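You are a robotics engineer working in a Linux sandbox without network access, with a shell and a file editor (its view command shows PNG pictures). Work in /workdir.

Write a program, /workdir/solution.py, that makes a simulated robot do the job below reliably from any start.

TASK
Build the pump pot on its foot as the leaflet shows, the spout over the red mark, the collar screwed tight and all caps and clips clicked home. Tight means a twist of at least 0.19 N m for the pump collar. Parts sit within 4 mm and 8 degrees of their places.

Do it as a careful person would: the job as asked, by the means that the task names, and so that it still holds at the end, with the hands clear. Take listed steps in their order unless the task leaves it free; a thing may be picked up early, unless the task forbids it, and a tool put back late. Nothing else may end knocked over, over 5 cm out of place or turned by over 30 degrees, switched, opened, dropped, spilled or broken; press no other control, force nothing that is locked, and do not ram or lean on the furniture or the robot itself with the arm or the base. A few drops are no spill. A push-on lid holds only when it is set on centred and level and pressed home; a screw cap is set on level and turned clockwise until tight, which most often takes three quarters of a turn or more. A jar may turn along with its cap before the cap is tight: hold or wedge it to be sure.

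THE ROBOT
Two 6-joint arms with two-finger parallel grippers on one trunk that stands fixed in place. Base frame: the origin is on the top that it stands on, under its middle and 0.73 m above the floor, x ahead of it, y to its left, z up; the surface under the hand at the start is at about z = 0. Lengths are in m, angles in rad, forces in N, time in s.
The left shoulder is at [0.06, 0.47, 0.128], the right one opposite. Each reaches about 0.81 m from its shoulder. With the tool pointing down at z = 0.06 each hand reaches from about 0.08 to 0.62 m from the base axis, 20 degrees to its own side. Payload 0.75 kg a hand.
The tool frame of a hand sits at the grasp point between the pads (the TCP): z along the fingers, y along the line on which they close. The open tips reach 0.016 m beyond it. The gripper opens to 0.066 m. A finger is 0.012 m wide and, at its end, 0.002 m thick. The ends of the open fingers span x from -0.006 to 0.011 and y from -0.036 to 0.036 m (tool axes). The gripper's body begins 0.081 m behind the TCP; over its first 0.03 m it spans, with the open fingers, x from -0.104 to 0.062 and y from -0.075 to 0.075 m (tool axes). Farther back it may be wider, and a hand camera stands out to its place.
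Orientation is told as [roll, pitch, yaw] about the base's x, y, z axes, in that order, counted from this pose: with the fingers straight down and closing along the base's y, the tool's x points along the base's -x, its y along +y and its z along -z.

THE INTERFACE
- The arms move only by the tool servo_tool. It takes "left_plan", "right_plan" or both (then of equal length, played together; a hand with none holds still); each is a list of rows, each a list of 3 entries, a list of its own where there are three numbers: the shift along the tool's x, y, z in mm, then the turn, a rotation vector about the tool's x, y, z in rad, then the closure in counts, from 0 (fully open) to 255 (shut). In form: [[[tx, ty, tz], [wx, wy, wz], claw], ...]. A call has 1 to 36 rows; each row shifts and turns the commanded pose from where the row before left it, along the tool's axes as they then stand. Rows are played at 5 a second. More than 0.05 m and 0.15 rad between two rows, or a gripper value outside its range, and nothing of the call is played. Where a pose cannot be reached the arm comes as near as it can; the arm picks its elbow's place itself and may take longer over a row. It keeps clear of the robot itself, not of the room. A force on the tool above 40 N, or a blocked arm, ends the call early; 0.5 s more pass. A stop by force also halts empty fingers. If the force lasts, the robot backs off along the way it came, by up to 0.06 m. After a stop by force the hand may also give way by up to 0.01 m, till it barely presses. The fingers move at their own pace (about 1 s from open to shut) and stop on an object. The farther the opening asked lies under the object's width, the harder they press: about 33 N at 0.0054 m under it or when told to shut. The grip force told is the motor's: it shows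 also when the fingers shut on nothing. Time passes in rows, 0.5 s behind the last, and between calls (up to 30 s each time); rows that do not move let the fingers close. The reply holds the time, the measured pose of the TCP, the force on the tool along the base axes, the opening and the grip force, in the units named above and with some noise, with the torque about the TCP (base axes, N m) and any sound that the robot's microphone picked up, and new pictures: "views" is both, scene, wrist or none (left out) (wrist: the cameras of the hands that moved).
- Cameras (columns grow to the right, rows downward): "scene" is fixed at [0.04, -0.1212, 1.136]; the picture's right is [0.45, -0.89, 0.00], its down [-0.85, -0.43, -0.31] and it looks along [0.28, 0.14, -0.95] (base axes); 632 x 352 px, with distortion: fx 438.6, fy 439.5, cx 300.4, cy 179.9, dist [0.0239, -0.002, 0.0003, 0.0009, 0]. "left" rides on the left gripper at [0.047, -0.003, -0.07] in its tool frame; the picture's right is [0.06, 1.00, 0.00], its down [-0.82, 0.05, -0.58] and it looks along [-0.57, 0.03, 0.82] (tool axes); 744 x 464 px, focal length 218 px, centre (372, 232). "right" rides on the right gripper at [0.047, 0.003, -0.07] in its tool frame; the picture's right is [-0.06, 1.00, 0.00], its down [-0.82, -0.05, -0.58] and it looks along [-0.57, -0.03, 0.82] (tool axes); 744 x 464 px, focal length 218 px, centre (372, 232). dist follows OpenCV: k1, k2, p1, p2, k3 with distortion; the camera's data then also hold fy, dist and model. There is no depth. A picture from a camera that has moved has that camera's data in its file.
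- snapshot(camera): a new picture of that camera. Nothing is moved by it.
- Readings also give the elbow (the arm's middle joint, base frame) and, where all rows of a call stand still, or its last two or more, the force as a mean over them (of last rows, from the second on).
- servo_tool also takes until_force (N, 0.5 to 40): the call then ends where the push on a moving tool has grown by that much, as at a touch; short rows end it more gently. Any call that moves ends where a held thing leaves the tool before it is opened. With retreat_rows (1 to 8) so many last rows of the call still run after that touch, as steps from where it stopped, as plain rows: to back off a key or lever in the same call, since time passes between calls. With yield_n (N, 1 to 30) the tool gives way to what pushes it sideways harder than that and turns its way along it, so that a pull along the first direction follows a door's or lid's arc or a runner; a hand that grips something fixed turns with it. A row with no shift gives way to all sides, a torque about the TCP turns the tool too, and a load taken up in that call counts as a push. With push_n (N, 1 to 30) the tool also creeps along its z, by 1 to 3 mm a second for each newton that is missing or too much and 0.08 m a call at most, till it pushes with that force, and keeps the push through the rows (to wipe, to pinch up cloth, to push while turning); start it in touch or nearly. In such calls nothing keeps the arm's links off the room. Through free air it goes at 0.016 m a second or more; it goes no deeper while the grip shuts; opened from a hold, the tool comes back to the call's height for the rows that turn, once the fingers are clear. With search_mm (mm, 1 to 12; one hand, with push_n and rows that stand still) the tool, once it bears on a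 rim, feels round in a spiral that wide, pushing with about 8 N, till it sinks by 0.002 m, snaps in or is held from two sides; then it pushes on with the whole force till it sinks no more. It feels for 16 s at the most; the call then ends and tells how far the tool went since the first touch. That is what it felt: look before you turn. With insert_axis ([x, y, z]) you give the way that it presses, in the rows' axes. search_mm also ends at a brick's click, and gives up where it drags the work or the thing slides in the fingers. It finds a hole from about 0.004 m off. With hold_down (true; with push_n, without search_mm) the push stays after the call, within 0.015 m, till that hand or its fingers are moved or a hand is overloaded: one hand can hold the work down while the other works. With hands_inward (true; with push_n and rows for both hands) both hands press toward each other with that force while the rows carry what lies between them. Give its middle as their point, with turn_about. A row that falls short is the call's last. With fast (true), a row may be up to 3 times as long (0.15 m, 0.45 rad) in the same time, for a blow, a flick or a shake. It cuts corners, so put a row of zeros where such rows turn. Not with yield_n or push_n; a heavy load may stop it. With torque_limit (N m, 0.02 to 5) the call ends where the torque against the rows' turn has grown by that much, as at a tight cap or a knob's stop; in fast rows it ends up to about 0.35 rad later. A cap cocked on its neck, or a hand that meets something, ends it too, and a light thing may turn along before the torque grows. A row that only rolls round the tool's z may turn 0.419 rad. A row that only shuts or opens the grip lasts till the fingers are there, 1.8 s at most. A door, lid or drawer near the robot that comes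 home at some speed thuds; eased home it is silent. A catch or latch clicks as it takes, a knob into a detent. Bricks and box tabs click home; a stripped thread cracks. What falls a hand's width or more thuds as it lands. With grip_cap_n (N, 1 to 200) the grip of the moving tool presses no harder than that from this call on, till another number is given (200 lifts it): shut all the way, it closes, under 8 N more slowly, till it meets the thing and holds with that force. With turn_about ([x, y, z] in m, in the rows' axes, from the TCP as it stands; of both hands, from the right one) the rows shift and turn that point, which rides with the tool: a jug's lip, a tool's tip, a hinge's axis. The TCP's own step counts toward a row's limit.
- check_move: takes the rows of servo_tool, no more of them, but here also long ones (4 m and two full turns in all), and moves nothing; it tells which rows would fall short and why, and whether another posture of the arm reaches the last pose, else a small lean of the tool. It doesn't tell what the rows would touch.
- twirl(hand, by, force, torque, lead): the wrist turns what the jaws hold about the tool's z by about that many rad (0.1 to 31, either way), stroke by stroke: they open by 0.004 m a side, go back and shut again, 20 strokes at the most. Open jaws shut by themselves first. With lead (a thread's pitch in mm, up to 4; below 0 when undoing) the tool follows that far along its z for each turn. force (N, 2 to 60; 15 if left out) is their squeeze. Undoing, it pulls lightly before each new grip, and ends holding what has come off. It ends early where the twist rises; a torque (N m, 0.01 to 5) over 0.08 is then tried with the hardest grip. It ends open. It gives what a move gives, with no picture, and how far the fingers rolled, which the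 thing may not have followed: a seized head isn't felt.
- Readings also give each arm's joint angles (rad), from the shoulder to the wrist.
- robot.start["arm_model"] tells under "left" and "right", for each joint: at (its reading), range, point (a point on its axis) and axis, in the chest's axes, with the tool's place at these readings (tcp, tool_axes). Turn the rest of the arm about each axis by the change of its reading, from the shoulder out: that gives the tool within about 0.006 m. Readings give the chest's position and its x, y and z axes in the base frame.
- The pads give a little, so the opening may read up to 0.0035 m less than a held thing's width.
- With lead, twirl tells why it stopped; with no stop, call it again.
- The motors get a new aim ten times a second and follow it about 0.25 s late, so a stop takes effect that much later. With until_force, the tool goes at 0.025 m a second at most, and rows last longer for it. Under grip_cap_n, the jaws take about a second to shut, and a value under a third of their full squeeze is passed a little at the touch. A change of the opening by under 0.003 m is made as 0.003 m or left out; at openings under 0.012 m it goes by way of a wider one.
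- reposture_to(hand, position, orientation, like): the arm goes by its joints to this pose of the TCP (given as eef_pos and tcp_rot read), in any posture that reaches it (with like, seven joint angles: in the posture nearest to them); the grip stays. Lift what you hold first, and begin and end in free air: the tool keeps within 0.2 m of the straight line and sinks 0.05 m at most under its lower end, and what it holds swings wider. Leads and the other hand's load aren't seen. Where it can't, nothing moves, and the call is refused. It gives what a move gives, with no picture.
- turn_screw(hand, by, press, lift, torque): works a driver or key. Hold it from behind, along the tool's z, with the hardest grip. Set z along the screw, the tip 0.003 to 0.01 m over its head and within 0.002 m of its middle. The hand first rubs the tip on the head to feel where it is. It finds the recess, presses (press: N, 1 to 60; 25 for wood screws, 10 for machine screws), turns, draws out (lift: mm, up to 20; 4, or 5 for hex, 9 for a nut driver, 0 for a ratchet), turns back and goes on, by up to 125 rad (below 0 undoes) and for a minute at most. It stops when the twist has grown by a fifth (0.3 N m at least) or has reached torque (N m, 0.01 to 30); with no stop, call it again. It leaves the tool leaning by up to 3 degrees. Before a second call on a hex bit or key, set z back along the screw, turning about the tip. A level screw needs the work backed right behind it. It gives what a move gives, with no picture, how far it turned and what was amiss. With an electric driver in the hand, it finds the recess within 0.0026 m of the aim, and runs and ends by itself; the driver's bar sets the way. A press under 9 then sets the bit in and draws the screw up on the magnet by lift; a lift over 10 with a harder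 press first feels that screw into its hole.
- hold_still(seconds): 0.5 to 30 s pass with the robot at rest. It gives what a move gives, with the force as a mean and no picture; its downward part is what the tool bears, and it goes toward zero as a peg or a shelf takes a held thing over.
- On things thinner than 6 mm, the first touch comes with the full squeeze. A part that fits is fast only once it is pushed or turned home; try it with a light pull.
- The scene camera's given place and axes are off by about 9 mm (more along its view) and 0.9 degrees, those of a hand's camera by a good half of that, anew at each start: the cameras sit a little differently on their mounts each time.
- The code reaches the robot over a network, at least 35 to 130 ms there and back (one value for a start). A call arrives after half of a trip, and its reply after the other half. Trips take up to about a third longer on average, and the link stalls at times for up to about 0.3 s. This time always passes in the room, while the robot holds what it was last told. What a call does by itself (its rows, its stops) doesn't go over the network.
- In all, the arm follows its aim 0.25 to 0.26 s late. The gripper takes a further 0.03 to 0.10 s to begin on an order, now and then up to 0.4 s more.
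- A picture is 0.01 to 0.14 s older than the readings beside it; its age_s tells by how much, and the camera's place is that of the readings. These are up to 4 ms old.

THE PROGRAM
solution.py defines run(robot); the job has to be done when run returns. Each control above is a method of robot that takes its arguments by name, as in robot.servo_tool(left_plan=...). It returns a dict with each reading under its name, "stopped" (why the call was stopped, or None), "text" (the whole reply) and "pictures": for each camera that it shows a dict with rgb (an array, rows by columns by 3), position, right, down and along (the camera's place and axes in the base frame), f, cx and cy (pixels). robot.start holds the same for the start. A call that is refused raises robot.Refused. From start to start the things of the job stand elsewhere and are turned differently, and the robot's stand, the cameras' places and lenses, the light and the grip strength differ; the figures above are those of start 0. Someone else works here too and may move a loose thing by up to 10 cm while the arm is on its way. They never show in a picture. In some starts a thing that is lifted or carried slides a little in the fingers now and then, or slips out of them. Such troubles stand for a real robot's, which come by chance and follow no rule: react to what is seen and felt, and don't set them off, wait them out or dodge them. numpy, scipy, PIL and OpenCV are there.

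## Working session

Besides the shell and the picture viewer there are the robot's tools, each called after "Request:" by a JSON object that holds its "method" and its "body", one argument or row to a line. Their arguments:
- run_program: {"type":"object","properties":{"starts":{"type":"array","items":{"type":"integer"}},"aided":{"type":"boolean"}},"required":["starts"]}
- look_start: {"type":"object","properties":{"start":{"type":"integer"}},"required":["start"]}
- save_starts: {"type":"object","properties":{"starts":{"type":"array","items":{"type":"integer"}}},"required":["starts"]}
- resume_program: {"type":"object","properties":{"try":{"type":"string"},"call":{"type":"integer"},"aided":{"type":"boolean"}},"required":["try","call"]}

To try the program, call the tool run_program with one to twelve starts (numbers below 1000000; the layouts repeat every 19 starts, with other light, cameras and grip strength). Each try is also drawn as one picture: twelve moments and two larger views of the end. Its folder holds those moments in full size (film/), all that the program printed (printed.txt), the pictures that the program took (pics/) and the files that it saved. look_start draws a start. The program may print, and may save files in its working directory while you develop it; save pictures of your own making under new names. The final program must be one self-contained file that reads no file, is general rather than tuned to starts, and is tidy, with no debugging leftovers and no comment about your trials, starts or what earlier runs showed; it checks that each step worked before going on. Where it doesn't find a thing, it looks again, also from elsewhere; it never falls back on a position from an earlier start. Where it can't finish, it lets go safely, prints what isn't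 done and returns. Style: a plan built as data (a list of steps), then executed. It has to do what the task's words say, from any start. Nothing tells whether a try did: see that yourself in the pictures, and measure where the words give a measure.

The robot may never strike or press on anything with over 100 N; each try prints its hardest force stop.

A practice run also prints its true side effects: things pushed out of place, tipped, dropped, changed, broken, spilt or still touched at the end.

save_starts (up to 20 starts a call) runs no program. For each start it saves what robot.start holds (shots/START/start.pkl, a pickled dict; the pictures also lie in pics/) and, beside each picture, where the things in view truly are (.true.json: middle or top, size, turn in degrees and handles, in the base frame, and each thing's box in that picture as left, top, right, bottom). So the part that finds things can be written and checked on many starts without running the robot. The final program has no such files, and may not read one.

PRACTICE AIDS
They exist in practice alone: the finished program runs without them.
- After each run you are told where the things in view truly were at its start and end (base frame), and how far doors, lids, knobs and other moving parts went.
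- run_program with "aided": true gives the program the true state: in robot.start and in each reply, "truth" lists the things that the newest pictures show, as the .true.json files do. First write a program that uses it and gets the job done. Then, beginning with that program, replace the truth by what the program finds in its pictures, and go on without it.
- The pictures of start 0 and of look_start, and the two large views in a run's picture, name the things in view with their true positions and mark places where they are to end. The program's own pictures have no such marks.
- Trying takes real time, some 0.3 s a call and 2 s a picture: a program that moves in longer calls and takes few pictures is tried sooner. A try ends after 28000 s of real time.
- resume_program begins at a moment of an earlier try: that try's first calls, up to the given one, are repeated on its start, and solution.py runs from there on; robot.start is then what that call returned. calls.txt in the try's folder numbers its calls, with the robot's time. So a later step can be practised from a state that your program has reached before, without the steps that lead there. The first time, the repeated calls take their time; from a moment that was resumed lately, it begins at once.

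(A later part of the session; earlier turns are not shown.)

```bash
cd /workdir && cat src/s7_job.py
```

```text
# ---------------------------------------------------------------- the job

@dataclass
class Step:
    action: str
    part: str = ""
    on: str = ""            # the part of the pot that it is centred by
    height: float = 0.0     # of its underside in the finished pot
    entry: float = 0.0      # how far above that it first meets the pot
    lift: float = 0.0       # how far above that it has to be carried, if farther
    let_go: float = 0.0     # how far above that the fingers have to let it go
    press: float = 0.0      # the most force that it is pressed with to click home
    offset: float = 0.0     # of its place, from the axis toward the red mark
    aside: float = 0.0      # how far from the side it is brought in


PLAN = [
    Step("survey"),
    Step("fit", "ball ring", "foot", 0.008, entry=0.008),
    Step("fit", "bottom pan", "foot", 0.016, entry=0.016),
    Step("fit", "pivot cap", "bottom pan", 0.020, entry=0.012, press=25),
    Step("fit", "liner seat", "bottom pan", 0.020, entry=0.016),
    Step("fit", "glass liner", "bottom pan", 0.038, entry=0.008),
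    Step("fit", "steel jacket", "bottom pan", 0.0205, entry=0.024, lift=0.152),
    Step("fit", "trim band", "steel jacket", 0.044, entry=0.107, let_go=0.102),
    Step("fit", "neck seal", "glass liner", 0.151, entry=0.021, let_go=0.0195),
    Step("fit", "shoulder", "steel jacket", 0.141, entry=0.010, lift=0.036, press=30),
    Step("fit", "riser tube", "shoulder", 0.052, entry=0.119, lift=0.171, let_go=0.054),
    Step("fit", "spout", "shoulder", 0.1635, entry=0.010, press=27, offset=0.0563),
    Step("fit", "bellows", "shoulder", 0.186, entry=0.0375, let_go=0.0205),
    Step("fit", "spring", "shoulder", 0.1895, entry=0.025, lift=0.034, let_go=0.012),
    Step("fit", "push plate", "shoulder", 0.216, entry=0.007),
    Step("fit", "collar", "shoulder", 0.218, entry=0.006, lift=0.027),
    Step("screw", "collar", "shoulder", 0.212),
    Step("fit", "press cap", "collar", 0.236, entry=0.008, press=27),
    Step("fit", "handle", "shoulder", 0.1635, entry=0.013, press=27, aside=0.05),
    Step("align", "handle"),
]

ATTEMPTS = 5
PECKS = [(r * np.cos(a), r * np.sin(a)) for r, count in ((0, 1), (0.0013, 5), (0, 1), (0.0026, 8))
         for a in np.arange(count) * 2 * np.pi * 3 / count]     # where a part feels for its place
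HOVER = 0.015           # how far over the pot a part is held for a look
THREAD = 0.003 / (2 * np.pi)
DRAG = 2.5              # the force that a hand reads as it goes down through free air
MARK = Shape(blocks=[FOOT.blocks[0] * 1000])


class Job:
    def __init__(self, robot):
        self.scene = Scene([Arm(robot, side) for side in ("left", "right")])
        self.eyes = Eyes(self.scene)
        self.failures = 0       # in the step at hand

    # ---- taking and letting go

    def confirm(self, name, hold, spread, least):
        """Measures a part from the hand that is coming for it; gives the tool's pose at the grasp, and the view."""
        scene, before, view = self.scene, self.scene.at[name], self.eyes.look(hold.arm)
        found = self.eyes.locate(name, [view], spread)
        if found.quality < least / (1 + self.failures) or norm((found.T - before)[:3, 3]) > 0.008:
            scene.doubts.add(name)
            raise Trouble(f"the {name} is not where it was")
        round_part = PARTS[name].spins > 2 and not PARTS[name].keyed
        scene.at[name] = found.T @ turn(Z, -yaw_of(inv(before) @ found.T) * round_part)
        return scene.at[name] @ hold.alike @ hold.grasp, view

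    def approach(self, name, hold, spread):
        """Brings the open fingers round a part, by two close looks at it; gives the tool's pose there."""
        arm, scene = hold.arm, self.scene
        arm.jaws(opening_for(hold.width, hold.room))
        scene.go(arm, arm.reach(scene.at[name] @ hold.alike @ hold.grasp @ shift(z=-BACK_OFF)))
        T, view = self.confirm(name, hold, spread, SURE)
        self.eyes.review(view, name)
        if any(norm((scene.at[other] - T)[:2, 3]) < 0.25 for other in scene.doubts) and not self.failures:
            raise Trouble(f"something near the {name} has been moved")
        arm.glide(T @ shift(z=-0.022))
        arm.settle(T @ shift(z=-0.022), within=0.0015)
        T, _ = self.confirm(name, hold, spread / 2, 0.7 * SURE)
        arm.glide(T @ shift(z=-0.004), 0.25)
        arm.nudge(T @ shift(z=-0.002))
        arm.settle(T, within=0.0008)
        if norm((arm.tool() - T)[:3, 3]) > 0.005:
            scene.doubts.add(name)
            raise Trouble(f"the fingers do not get round the {name}")
        return T

    def take(self, name, hold):
        arm, scene = hold.arm, self.scene
        scene.park(scene.other(arm))
        T = self.approach(name, hold, ON_TABLE)
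        scene.held[arm] = name, inv(scene.at.pop(name) @ hold.alike) @ arm.tool()
        arm.jaws(0, PARTS[name].squeeze)
        arm.glide(shift(z=PARTS[name].rise) @ T, 0.2)
        arm.glide(scene.way_out(arm), 0.25)
        if self.eyes.measure_hold(self.eyes.look(arm)) < SURE / (1 + self.failures):
            arm.glide(shift(z=PARTS[name].rise) @ T, 0.25)
            arm.glide(T, 0.2)
            self.let_go(arm)
            scene.doubts.add(name)
            raise Trouble(f"the {name} does not sit right in the hand")

    def let_go(self, arm):
        """Eases off, opens the fingers and draws them back."""
        arm.nudge(arm.tool(), 0)
        gripped, opening = arm.width, opening_for(arm.width, 0.008)
        arm.jaws(opening)
        if arm.width < opening - 0.003:         # the fingers are not to stay wedged in anything
            arm.jaws((gripped + arm.width) / 2)
        if arm in self.scene.held:
            name, grasp = self.scene.held.pop(arm)
            self.scene.at[name] = arm.tool() @ inv(grasp)
        arm.glide(arm.tool() @ shift(z=-BACK_OFF), 0.3)

    def lower(self, arm, T, point, force, until=-0.01, free=1.0):
        """Brings the tool straight down toward T, till a click, a push of that force, or the height until.

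        Heights are those of a point in the tool's frame, over where it lies at T; above the height free it is in
        free air. It gives the height that is left.
        """
        def height():
            return (apply(arm.tool(), point) - apply(T, point))[2]

        push, arm.clicked = 0.0, False
        for _ in range(90):
            before = height()
            if before < until + 0.0007 or push > force + 12 or arm.clicked:
                break
            wanted = max(before - 0.003, until)
            arm.nudge(shift(z=wanted) @ T, 0.35 * (wanted > free),
                      arm.give(apply(arm.tool(), point), [0, 0, 0, 0, 0, -push]))
            felt = arm.force[2] - DRAG
            if felt > force and before - height() < 0.0008:
                break
            push += (height() - wanted) * (1000 if min(felt, force - 7) > 3 else 400 * (wanted <= free))
        return height()

    def lower_part(self, arm, goal, *limits):
        grasp = self.scene.held[arm][1]
        return self.lower(arm, goal @ grasp, inv(grasp)[:3, 3], *limits)

    def put_down(self, arm, spots=()):
        """Sets the held part on the table: at one of the given spots if it can, else at a free one."""
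        scene = self.scene
        name, grasp = scene.held[arm]
        for spot in [*spots, *(spot for rest in PARTS[name].rests for spot in scene.free_spots(name, rest, 25))]:
            with suppress(NoWay):
                spot = scene.turned_to_suit(arm, spot, UP * RISE)
                scene.go(arm, arm.reach(shift(z=RISE) @ spot @ grasp))
                break
        else:
            raise Trouble(f"there is no place to put the {name} down")
        self.eyes.measure_hold(self.eyes.look(arm))
        arm.glide(shift(z=0.008) @ spot @ scene.held[arm][1], 0.25)
        self.lower_part(arm, spot, 3, -0.006, 0.004)
        self.let_go(arm)
        scene.at[name] = shift(*(scene.at[name] - spot)[:2, 3]) @ spot
        found = self.eyes.locate(name, [self.eyes.look(arm)], ON_TABLE)
        if found.quality > SURE:
            scene.at[name] = found.T
        else:
            scene.doubts.add(name)

    # ---- building

    def place_of(self, step):
        at = self.scene.at
        yaw = yaw_of(at["shoulder" if step.on == "shoulder" else "foot"])
        return shift(*at[step.on][:2, 3], step.height) @ turn(Z, yaw) @ shift(y=-step.offset)

    def sight(self, arm, step, goal):
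        """Measures the held part and the pot in one picture; gives the goal as it lies in that picture."""
        view, scene = self.eyes.look(arm), self.scene
        if self.eyes.measure_hold(view) < 0.6 * SURE / (1 + self.failures):
            self.put_down(arm)
            raise Trouble(f"the {step.part} is not to be seen in the hand")
        before, found = self.place_of(step), self.eyes.locate(step.on, [view], ON_POT)
        if found.quality > 0.5 * SURE and found.count > 30:
            scene.move_pot(shift(*(found.T - scene.at[step.on])[:2, 3]))
            scene.at[step.on] = scene.at[step.on] @ turn(Z, yaw_of(inv(scene.at[step.on]) @ found.T) * PARTS[step.on].keyed)
        elif found.count > 100 * (1 + self.failures):
            scene.doubts.add("foot")
            raise Trouble("the pot is not where it was")
        return self.place_of(step) @ inv(before) @ goal

    def insert(self, arm, step, goal, way):
        """Carries the held part over the pot, feels it into its place, and lets it go."""
        scene, entry, top = self.scene, step.entry - step.let_go, way[2]

        def tool(height, x=0.0, y=0.0):
            return shift(x, y, height) @ goal @ scene.held[arm][1]

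        if norm((arm.tool() - tool(0))[:2, 3]) > 0.02:
            scene.go(arm, arm.reach(tool(top, *way[:2])))
            goal = self.sight(arm, step, goal)
            for height in [top] * (step.aside > 0 or step.lift > step.entry):
                arm.glide(tool(height), 0.3)
                arm.settle(tool(height), inv(scene.held[arm][1])[:3, 3], 0.001, 3)
        for count, aside in enumerate(PECKS):
            if count % 5 == 1 or count == 0 and (step.aside or step.lift or self.failures):
                arm.glide(tool(entry + HOVER), 0.3)
                goal = self.sight(arm, step, goal)
            arm.glide(tool(entry + 0.008, *aside), 0.25)
            arm.settle(tool(entry + 0.005, *aside), inv(scene.held[arm][1])[:3, 3], 0.0007, 4)
            left = self.lower_part(arm, shift(*aside) @ goal, 4, 0.0 if step.let_go else -0.01, entry)
            entered = left < max(entry - 0.004, 0.003)
            if step.press and not arm.clicked and (entered or count == 6):
                self.lower_part(arm, shift(*aside) @ goal, step.press)
            elif entered and left > 0.004 and not step.press and not step.let_go:
                self.lower_part(arm, shift(*aside) @ goal, 11, 0.001)
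            if arm.clicked if step.press else entered:
                return self.let_go(arm)
        arm.glide(tool(top), 0.3)
        scene.doubts.add("foot")
        raise Trouble(f"the {step.part} does not go into its place")

    def ease_down(self, step):
        """Presses on the high side of a ring that has caught on its way down; gives the arm that did it."""
        scene, profile = self.scene, PARTS[step.part].shape.profile
        T, choices = scene.at[step.part], []
        side, lean, heading, roll = RANDOM.uniform((-0.6, 0, -1, -np.pi), (0.6, 1.1, 1, np.pi), (500, 4)).T
        sides = turn(Z, np.arctan2(-T[1, 2], -T[0, 2]) + side)
        tools = sides @ turn(Z, heading) @ turn(Y, np.pi + lean) @ turn(Z, roll)
        inward = (tools[:, :3, 0] * sides[:, :3, 0]).sum(1) < 0
        corners = np.where(inward[:, None], (0.0083, 0, 0.016), (-0.0021, 0, 0.016))
        spots = scene.at[step.on][:3, 3] + sides[:, :3, 0] * (profile[:, 0].min() + 0.0012)
        spots[:, 2] = max(T[2, 3] - 0.012, step.height + 0.001) + profile[:, 1].max()
        tools[:, :3, 3] = spots - (tools[:, :3, :3] @ corners[..., None])[..., 0]
        start = T[2, 3] + profile[:, 0].max() * tilt_of(T) + profile[:, 1].max() + 0.01 - spots[0, 2]
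        for arm in scene.arms:
            costs = scene.rate(arm, tools, 0.002, UP * start, scene.things([step.part]), 0.001) + 2 * side ** 2 + lean ** 2
            choices += [(costs[k], arm, tools[k], corners[k]) for k, in best_of(costs, 1)]
        if not choices:
            raise Trouble(f"no finger gets at the {step.part}")
        _, arm, end, corner = min(choices, key=lambda choice: choice[0])
        scene.park(scene.other(arm))
        arm.jaws(0.001)
        scene.go(arm, arm.reach(shift(z=start) @ end @ shift(z=-0.03)))
        found = self.eyes.locate(step.on, [self.eyes.look(arm)], ON_POT)
        if found.quality > SURE:
            end = shift(*(found.T - scene.at[step.on])[:2, 3]) @ end
        arm.glide(shift(z=start) @ end, 0.25)
        arm.settle(shift(z=start) @ end, corner)
        self.lower(arm, end, corner, 7, 0.0, start - 0.008)
        arm.glide(shift(z=0.005) @ arm.tool() @ shift(z=-BACK_OFF), 0.3)
        arm.jaws(0.04)
        return arm

    def check_home(self, step, arm):
        """Sees to it that a part sits in its place, with pictures from other sides where one leaves a doubt."""
        scene, name, goal = self.scene, step.part, self.place_of(step)
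        views = [self.eyes.look(arm)]
        self.eyes.review(views[0], name)
        for _ in range(12):
            found = self.eyes.measure_seat(name, goal, step.entry, views)
            seen = found.quality > (SURE if len(views) == 1 else 0.7 * SURE)
            if seen and abs(found.T - goal)[:3, 3].max() < 0.0035 and tilt_of(found.T) < 0.12:
                scene.at[name] = pose(turn(Z, yaw_of(found.T))[:3, :3], np.r_[found.T[:2, 3], step.height])
                return
            if len(views) < 3:
                scene.at[name] = found.T if seen else goal
                views.append(self.eyes.look_at(PARTS[name].shape, scene.at[name], views, [name]))
            elif seen and step.let_go and found.T[2, 3] < step.height + step.entry - 0.002:
                views = [self.eyes.look(self.ease_down(step))]
            else:
                break
        if not seen:
            scene.doubts.add(name)
        raise Trouble(f"the {name} does not sit in its place")

    # ---- the steps

    def survey(self, _):
        self.eyes.survey(self.eyes.look_round(self.scene.arms))

    def fit(self, step):
        scene, name = self.scene, step.part
        for _ in range(6):
            goal, stop = shift(z=step.let_go) @ self.place_of(step), None
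            ways = {arm: goal[:3, 1] * step.aside * np.sign(apply(inv(goal), arm.shoulder)[1])
                    + UP * (max(step.lift, step.entry) - step.let_go + HOVER) for arm in scene.arms}
            if not scene.held:
                wanted = scene.lying_on(name) or name
                if wanted == name:
                    hold, stop = scene.next_move(name, goal, ways)
                else:
                    hold, stop = scene.next_move(wanted)
                self.take(wanted, hold)
            (arm, (wanted, _)), = scene.held.items()
            if wanted == name and stop is None:
                with suppress(NoRoom):
                    self.insert(arm, step, scene.turned_to_suit(arm, goal, ways[arm]), ways[arm])
                    if step.press:
                        scene.at[name] = self.place_of(step)
                    else:
                        self.check_home(step, arm)
                    return scene.pot.append(name)
            self.put_down(arm, [] if stop is None else [stop])
        raise Trouble(f"no hand can bring the {name} to its place")

    def screw(self, step):
        """One hand holds the tower of the pot; the other turns the collar stroke by stroke till it is tight."""
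        scene = self.scene
        holding, turning = scene.screwing_holds()
        helper, arm = holding.arm, turning.arm
        scene.park(arm)
        self.approach("shoulder", holding, ON_POT)
        helper.jaws(0)
        self.approach("collar", turning, ON_POT)
        collar, turned, twists, tight = scene.at["collar"], 0.0, [], False

        def tool_at(angle):
            sunk = np.clip(THREAD * turned, 0, max(collar[2, 3] - step.height, 0))
            return shift(z=-sunk) @ collar @ turn(Z, -angle) @ turning.grasp

        while not tight and turned < 7 * np.pi:
            arm.jaws(0)
            angle, rise = 0.0, np.zeros(1)
            while angle < STROKE * np.pi / 12 and not tight:
                stride = 0.14 if rise[-1] < 0.14 else 0.035
                angle, turned = angle + stride, turned + stride
                arm.nudge(tool_at(angle), 0, arm.give(collar[:3, 3], [0, 0, 0, 0, 0, -3 - 2 * self.failures]))
                twists.append(-arm.torque @ arm.tool()[:3, 2])
                rise = np.array(twists) - min(np.percentile(twists, 30), 0.15)
                tight = len(rise) > 1 and rise[-2:].min() > 0.42 or len(rise) > 16 and rise[-16:].min() > 0.24
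            arm.nudge(arm.tool(), 0)
            arm.jaws(FULL_OPEN)
            if not tight:
                arm.travel([arm.reach(tool_at(back)) for back in np.linspace(angle, 0, 7)[1:]])
                arm.settle(tool_at(0), within=0.0012, tries=3)
        log('screwed', turned, np.round(twists, 2).tolist())  # DEV
        self.let_go(arm)
        self.let_go(helper)
        if not tight:
            raise Trouble("the collar does not get tight")
        self.check_home(step, arm)

    def align(self, step):
        """Turns the pot on its foot, by the handle, till the spout is over the red mark."""
        scene, eyes = self.scene, self.eyes
        for _ in range(4):
            views = []
            for shape, name in ((MARK, "foot"), (SHOULDER, "shoulder"), (MARK, "foot")):
                views.append(eyes.look_at(shape, scene.at[name], views, [name]))
            for name in ("foot", "shoulder"):
                found = eyes.locate(name, views, ON_POT * [1, 1, 3, 1, 1, 1])
                if found.quality < 0.5 * SURE:
                    scene.doubts.add("foot")
                    raise Trouble(f"the {name} is not to be seen")
                scene.at[name] = found.T
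            error = yaw_of(inv(scene.at["shoulder"]) @ scene.at["foot"])
            log('align error', np.degrees(error))  # DEV
            if abs(error) < 0.03:
                return
            scene.at[step.part] = scene.at["shoulder"] @ shift(z=(scene.at[step.part] - scene.at["shoulder"])[2, 3])
            hold = min((scene.best_hold(step.part, arm, scene.rate_grasps(arm, step.part, scene.at[step.part], UP * 0, ROOMY))
                        for arm in scene.arms), key=lambda hold: hold.cost)
            scene.park(scene.other(hold.arm))
            self.approach(step.part, hold, ON_POT)
            hold.arm.jaws(0)
            axis = shift(*scene.at["shoulder"][:2, 3])
            swing = axis @ turn(Z, np.clip(error, -0.5, 0.5)) @ inv(axis)
            T = swing @ hold.arm.tool()
            hold.arm.glide(T, 0.2)
            hold.arm.settle(T, tries=3)
            self.let_go(hold.arm)
            for name in ("shoulder", "spout", step.part):
                scene.at[name] = swing @ scene.at[name]
        raise Trouble("the spout does not stay over the red mark")

    # ---- when something goes wrong

    def recover(self):
        """Takes the hands out of whatever they were in the midst of."""
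        scene = self.scene
        for arm in scene.arms:
            if arm in scene.held and arm.width < EMPTY:
                name, grasp = scene.held.pop(arm)
                scene.at[name] = shift(*(arm.tool() @ inv(grasp))[:2, 3])
                scene.doubts.add(name)
            with suppress(Trouble):
                if scene.clearance(arm, arm.q[None], scene.load(arm)) > 0.01:
                    continue
                if arm in scene.held:
                    arm.glide(shift(z=0.03) @ arm.tool(), 0.25)
                else:
                    self.let_go(arm)

    def carry_out(self, step):
        """Does a step, with new attempts after a trouble; tells whether it is done."""
        self.scene.slack = 0.0
        for self.failures in range(ATTEMPTS):
            try:
                for name in sorted(self.scene.doubts):
                    if not self.eyes.find_again(name) and name in self.scene.pot + [step.part]:
                        raise Trouble(f"the {name} is nowhere to be seen")
                    self.scene.doubts.discard(name)
                getattr(self, step.action)(step)
                return True
            except Trouble as trouble:
                print(f"{step.action} {step.part}: {trouble}")
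                self.recover()
        return False

    def finish(self):
        """Puts down what a hand still holds, and takes the hands away."""
        for arm in self.scene.arms:
            with suppress(Trouble):
                if arm in self.scene.held:
                    self.put_down(arm)
                self.scene.park(arm)


def run(robot):
    job = Job(robot)
    left = list(PLAN)
    while left and job.carry_out(left[0]):
        left.pop(0)
    job.finish()
    print("Not done: " + ", ".join(f"{step.action} {step.part}" for step in left) if left else "The pump pot is built.")
```

```bash
cd /workdir && cat src/dbg.py rp.py t10.py t9.py kin.py lg
```

```text
# ======== development harness
import pickle, os, time, sys, traceback
np.set_printoptions(precision=1,suppress=True,linewidth=200)
NAMES={'turntable foot':'foot','wide glass liner':'glass liner','pump bellows':'bellows','pump spring':'spring','pot shoulder':'shoulder','pouring spout':'spout','pump collar':'collar','carrying handle':'handle','handle rest':'handle holder','tube stand':'riser stand'}
class Spy:
    def __init__(s,r,n=0): LOGF[0]=open('log.txt','w');s.r=r;s.start=r.start;s.Refused=r.Refused;s.n=n;s.clock=r.start.get('clock',0);s.truth={};s.seen=set();s.note(r.start)
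    def note(s,d):
        if d.get('truth'): s.seen=set()
        for t in d.get('truth') or []:
            o=s.truth.get(NAMES.get(t['name'],t['name']))
            if o and SPY[0] and norm(np.array(o['centre'])-t['centre'])>.012 and (max(o['centre'][2],t['centre'][2])<.03 or t['name'] in('wide glass liner','pot shoulder','carrying handle','tube stand','steel jacket') and t['centre'][2]<.075) and abs(o['centre'][2]-t['centre'][2])<.003: log('MOVED',t['name'],o['centre'],t['centre'])
            s.truth[NAMES.get(t['name'],t['name'])]=t;s.seen.add(NAMES.get(t['name'],t['name']))
    def __getattr__(s,k):
        def f(**kw):
            assert s.clock<LIMIT[0],'dev time limit';assert not os.path.exists('/workdir/STOP'),'dev stop';d=getattr(s.r,k)(**kw);s.n+=1;s.clock=d.get('clock',s.clock);s.note(d)
            for l in d['text'].split('\n'):
                if not l.startswith(('left_','right_','chest','clock','left joints','right joints','taken','stops so','every row')) and l.strip(): log('  >>',l[:200])
            return d
        return f
LIMIT=[2100];SPY=[None];LOGF=[None]
def log(*a): _print('[%d %.0f]'%(SPY[0].n,SPY[0].clock) if SPY[0] else '',*a,flush=True,file=LOGF[0] or sys.stdout)
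_print=print
def print(*a,**k):
    _print(*a,**k)
    if SPY[0]: log('!!',*a)
def dmm(T): x=untwist(T);return '%s° %smm'%(np.degrees(x[:3]),x[3:]*1e3)
def nameof(shape): return next((n for n,p in PARTS.items() if p.shape is shape),'?')
def overlay(v,shape,Ts,others=(),n=300,half=None):
    P=apply(Ts[-1],shape.middle);a=P-v.T[:3,3];D=norm(a);a=a/D;r=unit(np.cross(v.T[:3,1],a));d=np.cross(a,r);half=half or min(shape.radius*1.25+.008,D*1.3)
    uu,vv=np.meshgrid(*[np.linspace(-half,half,n)]*2);m=v.project(P+uu[...,None]*r+vv[...,None]*d).astype('f')
    im=np.ascontiguousarray((255*(cv2.remap(v.rgb,m[...,0],m[...,1],cv2.INTER_CUBIC)[...,::-1]/255.)**.65).astype('uint8'))
    for T,c in zip(Ts[::-1],((0,255,0),(255,0,255))):
        Xp=v.outline(shape,T,others,max(3,half/D*v.f/14))[0]-v.T[:3,3]
        for w in (np.c_[Xp@r,Xp@d]/(Xp@a)[:,None]*D/half+1)/2*(n-1): cv2.circle(im,tuple((np.clip(w,-99,999)*16).astype(int).tolist()),13,c,-1,cv2.LINE_AA,4)
    return im
def vsave(v):
    if not hasattr(v,'tag'):
        v.tag='%04d'%SPY[0].n+'_%d'%FITS[0];cv2.imwrite('fits/v%s.png'%v.tag,v.rgb)
    return dict(tag=v.tag,f=v.f,centre=v.centre,side=v.arm.side,q=v.q,width=v.width,balls=v.balls,errors=v.arm.errors,mount=v.arm.mount,table=v.arm.table)
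_match=match;FITS=[0];QUIET=[0]
def match(shape,colour,T,views,spread,frame=None,others=()):
    r=_match(shape,colour,T,views,spread,frame,others)
    if QUIET[0] or not SPY[0]: return r
    n=nameof(shape);t=SPY[0].truth.get(n) if n in SPY[0].seen else None;FITS[0]+=1;tag='%04d_%03d_%s'%(SPY[0].n,FITS[0],n.replace(' ',''))
    F=pose(position=apply(T,shape.middle)) if frame is None else frame;who=[f.name for f in traceback.extract_stack() if f.name in('approach','take','sight','check_home','put_down','align','ease_down')][-1:]
    log('fit',*who,n,'hand' if frame is not None else '','m%.2f c%.2f n%d'%(r.match,r.colour,r.count),'moved',dmm(inv(F)@r.T@inv(T)@F),'mid',apply(r.T,shape.middle)*1e3,'tilt %.1f'%np.degrees(tilt_of(r.T)),*(['true',np.array(t['centre'])*1e3,t['tilt'],t['yaw']] if t else []))
    os.makedirs('fits',exist_ok=True)
    for k,v in enumerate(views[-1:]):
        im=overlay(v,shape,[r.T],others);cv2.putText(im,tag+' %.2f'%r.quality,(2,12),0,.42,(0,0,255));cv2.imwrite('fits/%s.jpg'%tag,im)
    pickle.dump((n,T,[vsave(v) for v in views],spread,frame,[(nameof(s),a) for s,a in others],r.T,t),open('fits/%s.pkl'%tag,'wb'))
    return r
def hush(cls,name):
    f=getattr(cls,name)
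    def g(*a,**k):
        QUIET[0]+=1
        try: return f(*a,**k)
        finally: QUIET[0]-=1
    setattr(cls,name,g)
hush(Eyes,'survey');hush(Eyes,'review');hush(Eyes,'find_again')
def trace(cls,name,show=lambda *a,**k:''):
    f=getattr(cls,name)
    def g(*a,**k):
        r=f(*a,**k)
        if SPY[0]: log(name,show(r,*a,**k))
        return r
    setattr(cls,name,g)
trace(Scene,'next_move',lambda r,s,n,*a,**k:'%s %s w%.0f cost %.1f pitch %.0f stop %s'%(n,r[0].arm.side,r[0].width*1e3,r[0].cost,np.degrees(np.pi-tilt_of(r[0].grasp)),None if r[1] is None else r[1][:2,3]*1e3))
trace(Eyes,'find',lambda r,s,n,*a,**k:'%s m%.2f c%.2f %s tilt %.0f %s'%(n,r.match,r.colour,apply(r.T,PARTS[n].shape.middle)*1e3,np.degrees(tilt_of(r.T)),SPY[0].truth.get(n,{}).get('centre','')))
trace(Eyes,'review',lambda r,s,*a:s.scene.doubts or '')
trace(Arm,'jaws',lambda r,s,*a,**k:'%s %.1f'%(s.side,s.width*1e3))
trace(Arm,'settle',lambda r,s,T,point=PAD,*a,**k:str((apply(s.tool(),point)-apply(T,point))*1e3)+' %.1f°'%np.degrees(norm(untwist(inv(T)@s.tool())[:3])))
_play=Arm.play;WATCH=[None]
def play(s,aims,*a,**k):
    r=_play(s,aims,*a,**k)
    if WATCH[0]: G,g=WATCH[0];log('   at',(apply(s.tool(),g)-apply(G,g))*1e3,'%.1f°'%np.degrees(norm(untwist(inv(G)@s.tool())[:3])),'F',s.force,'w%.1f'%(s.width*1e3))
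    return r
Arm.play=play
_lower=Job.lower
def lower(s,arm,T,point,force,*a,**k):
    WATCH[0]=(T,point)
    try: r=_lower(s,arm,T,point,force,*a,**k)
    finally: WATCH[0]=None
    log('lower',force,(apply(arm.tool(),point)-apply(T,point))*1e3,'F',arm.force);return r
Job.lower=lower
_check=Job.check_home
def check_home(s,step,arm):
    try: _check(s,step,arm)
    except Trouble as e:
        t=SPY[0].truth.get(step.part);G=s.place_of(step);m=apply(G,PARTS[step.part].shape.middle)
        if t and abs(t['centre'][2]-m[2])<.004 and norm(np.array(t['centre'])-m)<.015:
            print('FALSE ALARM',e);s.scene.at[step.part]=G;s.scene.doubts.discard(step.part)
        else: raise
Job.check_home=check_home
def save(job,tag):
    sc=job.scene;S=dict(n=SPY[0].n,at=sc.at,pot=sc.pot,doubts=sc.doubts,held={a.side:v for a,v in sc.held.items()},arms=[{k:v for k,v in a.__dict__.items() if k!='robot'} for a in sc.arms])
    pickle.dump(S,open('ck_%s.pkl'%tag,'wb'));log('== checkpoint',tag,*(['TRUE',*[np.array(SPY[0].truth[n]['centre'])*1e3 for n in sc.pot[-1:] if n in SPY[0].truth]]))
def restore(robot,path):
    S=pickle.load(open(path,'rb'));SPY[0]=Spy(robot,S['n']);job=Job.__new__(Job);arms=[]
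    for d in S['arms']: a=Arm.__new__(Arm);a.__dict__.update(d);a.robot=SPY[0];arms.append(a)
    sc=job.scene=Scene(arms);job.eyes=Eyes(sc);job.failures=0;sc.at,sc.pot,sc.doubts=S['at'],S['pot'],S['doubts'];sc.room=[(ROOM,sc.at['shelf']),(LEAFLET,sc.at['shelf'])]
    sc.held={a:S['held'][a.side] for a in arms if a.side in S['held']};return job
def devrun(robot,ck=None,first=0,last=99):
    if ck: job=restore(robot,ck)
    else: SPY[0]=Spy(robot);job=Job(SPY[0])
    try:
        for k,step in list(enumerate(PLAN))[first:last+1]:
            log('=====',k,step.action,step.part)
            if not job.carry_out(step): print('GAVE UP',k,step.action,step.part);break
            save(job,k)
        else: print('BUILT')
        job.finish()
    except Exception: log(traceback.format_exc());raise
# replay of saved fits
import sol,pickle,glob,cv2,numpy as np,os
from sol import *
def arm_of(d):
    a=Arm.__new__(Arm);a.side=d['side'];a.sign=-1 if a.side=='left' else 1;a.shoulder=np.array([.06,-.47*a.sign,.128]);a.errors=d['errors'];a.mount=d['mount'];a.table=d['table'];a.q=d['q'];a.width=d['width'];return a
def view_of(folder,d):
    return View(dict(rgb=cv2.imread(folder+'/v%s.png'%d['tag']),f=d['f'],cx=d['centre'][0]+.5,cy=d['centre'][1]+.5),arm_of(d),d['balls'])
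def loadfit(p):
    n,T,vs,spread,frame,others,R,t=pickle.load(open(p,'rb'))
    return n,T,[view_of(os.path.dirname(p),d) for d in vs],spread,frame,[(PARTS[k].shape,a) for k,a in others if k in PARTS],R,t
import json
def job_at(run,ck):
    class R: start={};Refused=Exception
    cwd=os.getcwd();os.chdir('/tmp');job=restore(R(),os.path.join(cwd,'runs',run,'ck_%s.pkl'%ck));os.chdir(cwd);sol.SPY[0]=None;sol.LOGF[0]=None;return job
def pic_view(job,path,width=.012):
    d=json.load(open(path+'.json'));arm=job.scene.arms[path.endswith('right')];d['rgb']=cv2.imread(path+'.png')[...,::-1].copy()
    arm.q=arm.solve(camera_pose(d)@inv(arm.mount));arm.width=width;o=job.scene.other(arm)
    balls=[np.column_stack(one.balls(one.q, hand_balls(one.width))) for one in (arm, o)]
    return View(d,arm,balls[0][:4])
def pics_after(run,call,n):
    L=sorted((int(os.path.basename(p).split('_')[0]),p[:-4]) for p in glob.glob('runs/%s/pics/*.png'%run));return [p for k,p in L if k>call][:n]
def pics_after_ck(job,run,n):
    L=pics_after(run,0,9999);cams=[(a.links(a.q)[2]@a.mount)[:3,3] for a in job.scene.arms if abs(a.q-a.home).max()>.1]
    k=max(i for i,p in enumerate(L) if min(norm(np.array(json.load(open(p+'.json'))['position'])-c) for c in cams)<.0006);return L[k+1:k+1+n]
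from t9 import *
def groove_offset(view, T):
    eye = apply(inv(T), view.T[:3, 3])
    angles = np.arctan2(eye[1], eye[0]) + np.linspace(-0.7, 0.7, 60)[:, None]
    zs = np.arange(-0.006, 0.136, 0.00025)
    uv = view.project(apply(T, np.dstack(np.broadcast_arrays(0.054 * np.cos(angles), 0.054 * np.sin(angles), zs))))
    lines = np.log(view.sample(view.rgb, uv)[view.sees(uv).all(1)] + np.float32(30))
    if len(lines) < 15: return None
    change = norm(np.gradient(lines, axis=1)).mean(0)
    def middle(near, reach, floor):
        weight = change * (abs(zs - near) < reach)
        weight = np.maximum(weight - floor * weight.max(), 0)
        return weight @ zs / weight.sum()
    ends = [middle(z, 0.004, 0.6) for z in (0, 0.13)]
    box_ = np.convolve(change, np.ones(57), 'same')*(abs(zs-.065)<.005)
    w=np.maximum(box_-.93*box_.max(),0)
    return (middle(0.065, 0.012, 0.3) - np.mean(ends))*1e3, (w@zs/w.sum()-np.mean(ends))*1e3, (ends[1]-ends[0])*1e3, norm(eye[:2]), (eye[2]-.065)/norm(eye[:2])
if __name__=='__main__':
  A=[]
  for n in range(19):
    job,V,tr=loadscene(n,True);T=job.scene.at['steel jacket'];ax=np.degrees(np.arctan2(T[1,2],T[0,2]))
    if n in AX and np.cos(np.radians(ax-AX[n]))<0: T=T@end_for_end(130)[0]
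    R=[]
    for v in V:
        if norm(v.T[:3,3]-apply(T,UP*.065))>.55: continue
        F=fit(PARTS['steel jacket'].shape,T,[v],[.003,.003,.02,.002,.002,.002])
        r=groove_offset(v.without(v.own+job.scene.things(['steel jacket'])[:0]),F.T)
        if r and abs(r[4])<.7: R.append(r)
    print(n,n in AX,' '.join('%.1f/%.1f(%.0f,%.2f,%.1f)'%r for r in R))
from sv import *
AX={0:103,1:38,2:154,3:-32,4:168,5:3,6:49,8:-82,10:-158,11:-94,12:166,13:-72,14:-81,7:174,9:-8,15:-13,16:-17,17:-105,18:134}
def unwrap(v,T,half=.9,zs=np.arange(-8,138.1,.25)/1000):
    eye=apply(inv(T),v.T[:3,3]);a=np.arctan2(eye[1],eye[0])+np.linspace(-half,half,60)
    P=np.stack(np.broadcast_arrays(.054*np.cos(a)[:,None],.054*np.sin(a)[:,None],zs[None]),-1)
    uv=v.project(apply(T,P));return v.sample(v.rgb,uv),v.sees(uv),eye
if __name__=='__main__':
  ims=[]
  for n in range(19):
    job,V,tr=loadscene(n,True);T=job.scene.at['steel jacket'];t=[x for x in tr if x['name']=='steel jacket'][0] if isinstance(tr,list) else tr['steel jacket']
    ax=np.degrees(np.arctan2(T[1,2],T[0,2]));print(n,'axis %.0f'%ax,'true',AX.get(n),'yaw',t['yaw'],t['tilt'],(AX.get(n,np.nan)-t['yaw'])%360,T[:3,3]*1e3)
    if n in AX and np.cos(np.radians(ax-AX[n]))<0: T=T@end_for_end(130)[0]
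    if n in(0,1,2,3,4,5,6,8):
      c=[]
      for v in V:
        im,ok,eye=unwrap(v,T,.7);c.append((ok.mean()**4/norm(eye-[0,0,.065])/(1+(abs(eye[2]-.065)/.1)**2),im,eye))
      c.sort(key=lambda x:-x[0]);ims+=[x[1][...,::-1] for x in c[:2]];print('   ',[x[2]*1e3 for x in c[:2]])
  sheet([np.pad(i,((2,2),(2,2),(0,0))) for i in ims],2)
from sv import *
import sol,types
ST=dict(t=0,gap=9,turned=0)
def play(s,aims,*a_,**k):
    sc=JOB[0].scene;qs=np.array([a-s.sag-s.way*FRICTION if a is not s.aim else s.q for a in aims])
    ST['t']+=.65+.2*len(aims)
    if len(aims)>8 and ST.get('go'): ST['gap']=min(ST['gap'],sc.clearance(s,qs,sc.load(s)).min())
    if not ST.get('hold'): s.q=qs[-1]
    s.aim=aims[-1];s.width=max(FULL_OPEN*(1-s.claw/255),ST.get('w',{}).get(s,0));return {}
Arm.play=play;Arm.give=lambda *a:0*a[0].q
_jaws=Arm.jaws
def jaws(s,w,*a):
    if ST.get('screw') and w==0: ST['turned']+=1;s.torque=np.array([0,0,0.]);w=.058
    ST['w']={};_jaws(s,w if w>0 else .012);ST['t']+=1
Arm.jaws=jaws
_nudge=Arm.nudge
def nudge(s,T,*a):
    _nudge(s,T,*a)
    if ST.get('screw'): s.torque=-s.tool()[:3,2]*(ST['turned']>10)*.7
Arm.nudge=nudge
_go=Scene.go
def go(s,arm,q):
    ST['go']=1
    try: _go(s,arm,q)
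    finally: ST['go']=0
Scene.go=go
Eyes.look=lambda s,arm:types.SimpleNamespace(arm=arm,T=arm.tool()@arm.lens(),tool=arm.tool(),q=arm.q)
Eyes.review=lambda *a:None
def locate(s,name,views,spread):
    T=s.scene.at[name]
    if ST.get('align') and name=='shoulder': ST['align']=0;T=T@turn(Z,.1)
    return Fit(T,1,500,0,1)
Eyes.locate=locate;Eyes.measure_hold=lambda s,v:1.
def lower(s,arm,T,*a):
    arm.nudge(T);arm.clicked=True;ST['t']+=8;return 0
Job.lower=lower
_take=Job.take
def take(s,name,hold):
    _take(s,name,hold);hold.arm.width=hold.width;ST['w']={hold.arm:hold.width};ST['mv'].append('%s%s %.1f p%.0f'%('' if name==ST['name'] else name+' ',hold.arm.side[0],hold.cost,np.degrees(np.pi-tilt_of(hold.grasp))))
Job.take=take
sol.log=lambda *a:None
JOB=[0]
for n in map(int,sys.argv[1:]):
    job,V,tr=loadscene(n);JOB[0]=job;ST.update(t=0,turned=0);del V
    for k,step in list(enumerate(PLAN))[1:]:
        ST.update(gap=9,mv=[],name=step.part,screw=step.action=='screw',align=step.action=='align');t0=time.time()
        ok=job.carry_out(step)
        print(n,k,'%-12s'%step.part,'OK ' if ok else 'FAIL','f%d'%job.failures,ST['mv'],'gap %.0f'%(ST['gap']*1e3),'t%.0f'%ST['t'],'cpu %.1f'%(time.time()-t0),flush=True)
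        if not ok:
            job.scene.held={};job.scene.at[step.part]=job.place_of(step);job.scene.pot.append(step.part)
            for a in job.scene.arms: a.q=a.home.copy()
#!/bin/bash
# ./lg RUN from to [a] : short log (calls from..to); a = with 'at' lines
f=runs/$1/log.txt
awk -v a=$2 -v b=$3 '{n=substr($1,2)+0; if(n>=a&&n<=b) print}' $f | grep -v "] settle\|] jaws\|] review $" | { [ -n "$4" ] && cat || grep -v "   at "; } | awk '{k=$1 $3 $4 $5; if($3=="fit"&&k==p) next; p=k; print}' | sed -e 's/  */ /g' -e 's/\[ /[/g' -e 's/ fit / /' | cut -c1-160
```

```bash
cd /workdir && for d in runs/032_start*; do echo $d $(stat -c %y $d/ck_0.pkl | cut -c12-19) $(stat -c %y $d/log.txt | cut -c12-19) $(grep "^\[" $d/log.txt | tail -1 | cut -d' ' -f1,2); done; for d in runs/031_start*; do echo $d $(stat -c %y $d/ck_0.pkl | cut -c12-19) $(stat -c %y $d/log.txt | cut -c12-19) $(grep "^\[" $d/log.txt | tail -1 | cut -d' ' -f1,2); done; grep "=====" runs/032_start12/log.txt
```

```text
runs/032_start0 21:20:19 22:32:11 [1845 2100]
runs/032_start1 21:19:31 21:42:27 [777 856]
runs/032_start10 21:21:32 21:32:46 [473 552]
runs/032_start11 21:21:06 22:43:33 [1754 2102]
runs/032_start12 21:21:36 22:05:37 [1318 1527]
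runs/032_start13 21:21:33 21:44:59 [865 1014]
runs/032_start14 21:20:36 22:08:00 [1270 1617]
runs/032_start2 21:21:33 22:12:39 [1281 1614]
runs/032_start4 21:20:25 22:12:43 [1481 1934]
runs/032_start5 21:21:24 21:27:48 [254 340]
runs/032_start6 21:21:16 22:02:28 [1062 1241]
runs/032_start8 21:21:18 22:19:57 [1464 1838]
runs/031_start0 20:33:13 20:53:44 [755 1075]
runs/031_start10 20:32:10 20:52:23 [722 1024]
runs/031_start12 20:33:12 20:51:55 [705 1003]
runs/031_start13 20:33:15 20:54:42 [793 1129]
runs/031_start2 20:32:42 20:52:42 [705 1025]
runs/031_start3 20:32:48 21:06:23 [1146 1678]
runs/031_start5 20:32:50 20:53:12 [707 1055]
runs/031_start8 20:33:15 20:52:24 [735 1004]
[0 0] ===== 0 survey 
[62 90] ===== 1 fit ball ring
[94 154] ===== 2 fit bottom pan
[139 205] ===== 3 fit pivot cap
[202 264] ===== 4 fit liner seat
[244 305] ===== 5 fit glass liner
[283 345] ===== 6 fit steel jacket
[337 415] ===== 7 fit trim band
[380 464] ===== 8 fit neck seal
[423 506] ===== 9 fit shoulder
[481 573] ===== 10 fit riser tube
[553 652] ===== 11 fit spout
[676 802] ===== 12 fit bellows
[725 863] ===== 13 fit spring
[777 928] ===== 14 fit push plate
[824 980] ===== 15 fit collar
[872 1033] ===== 16 screw collar
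[1075 1246] ===== 17 fit press cap
[1130 1310] ===== 18 fit handle
[1276 1450] ===== 19 align handle
```

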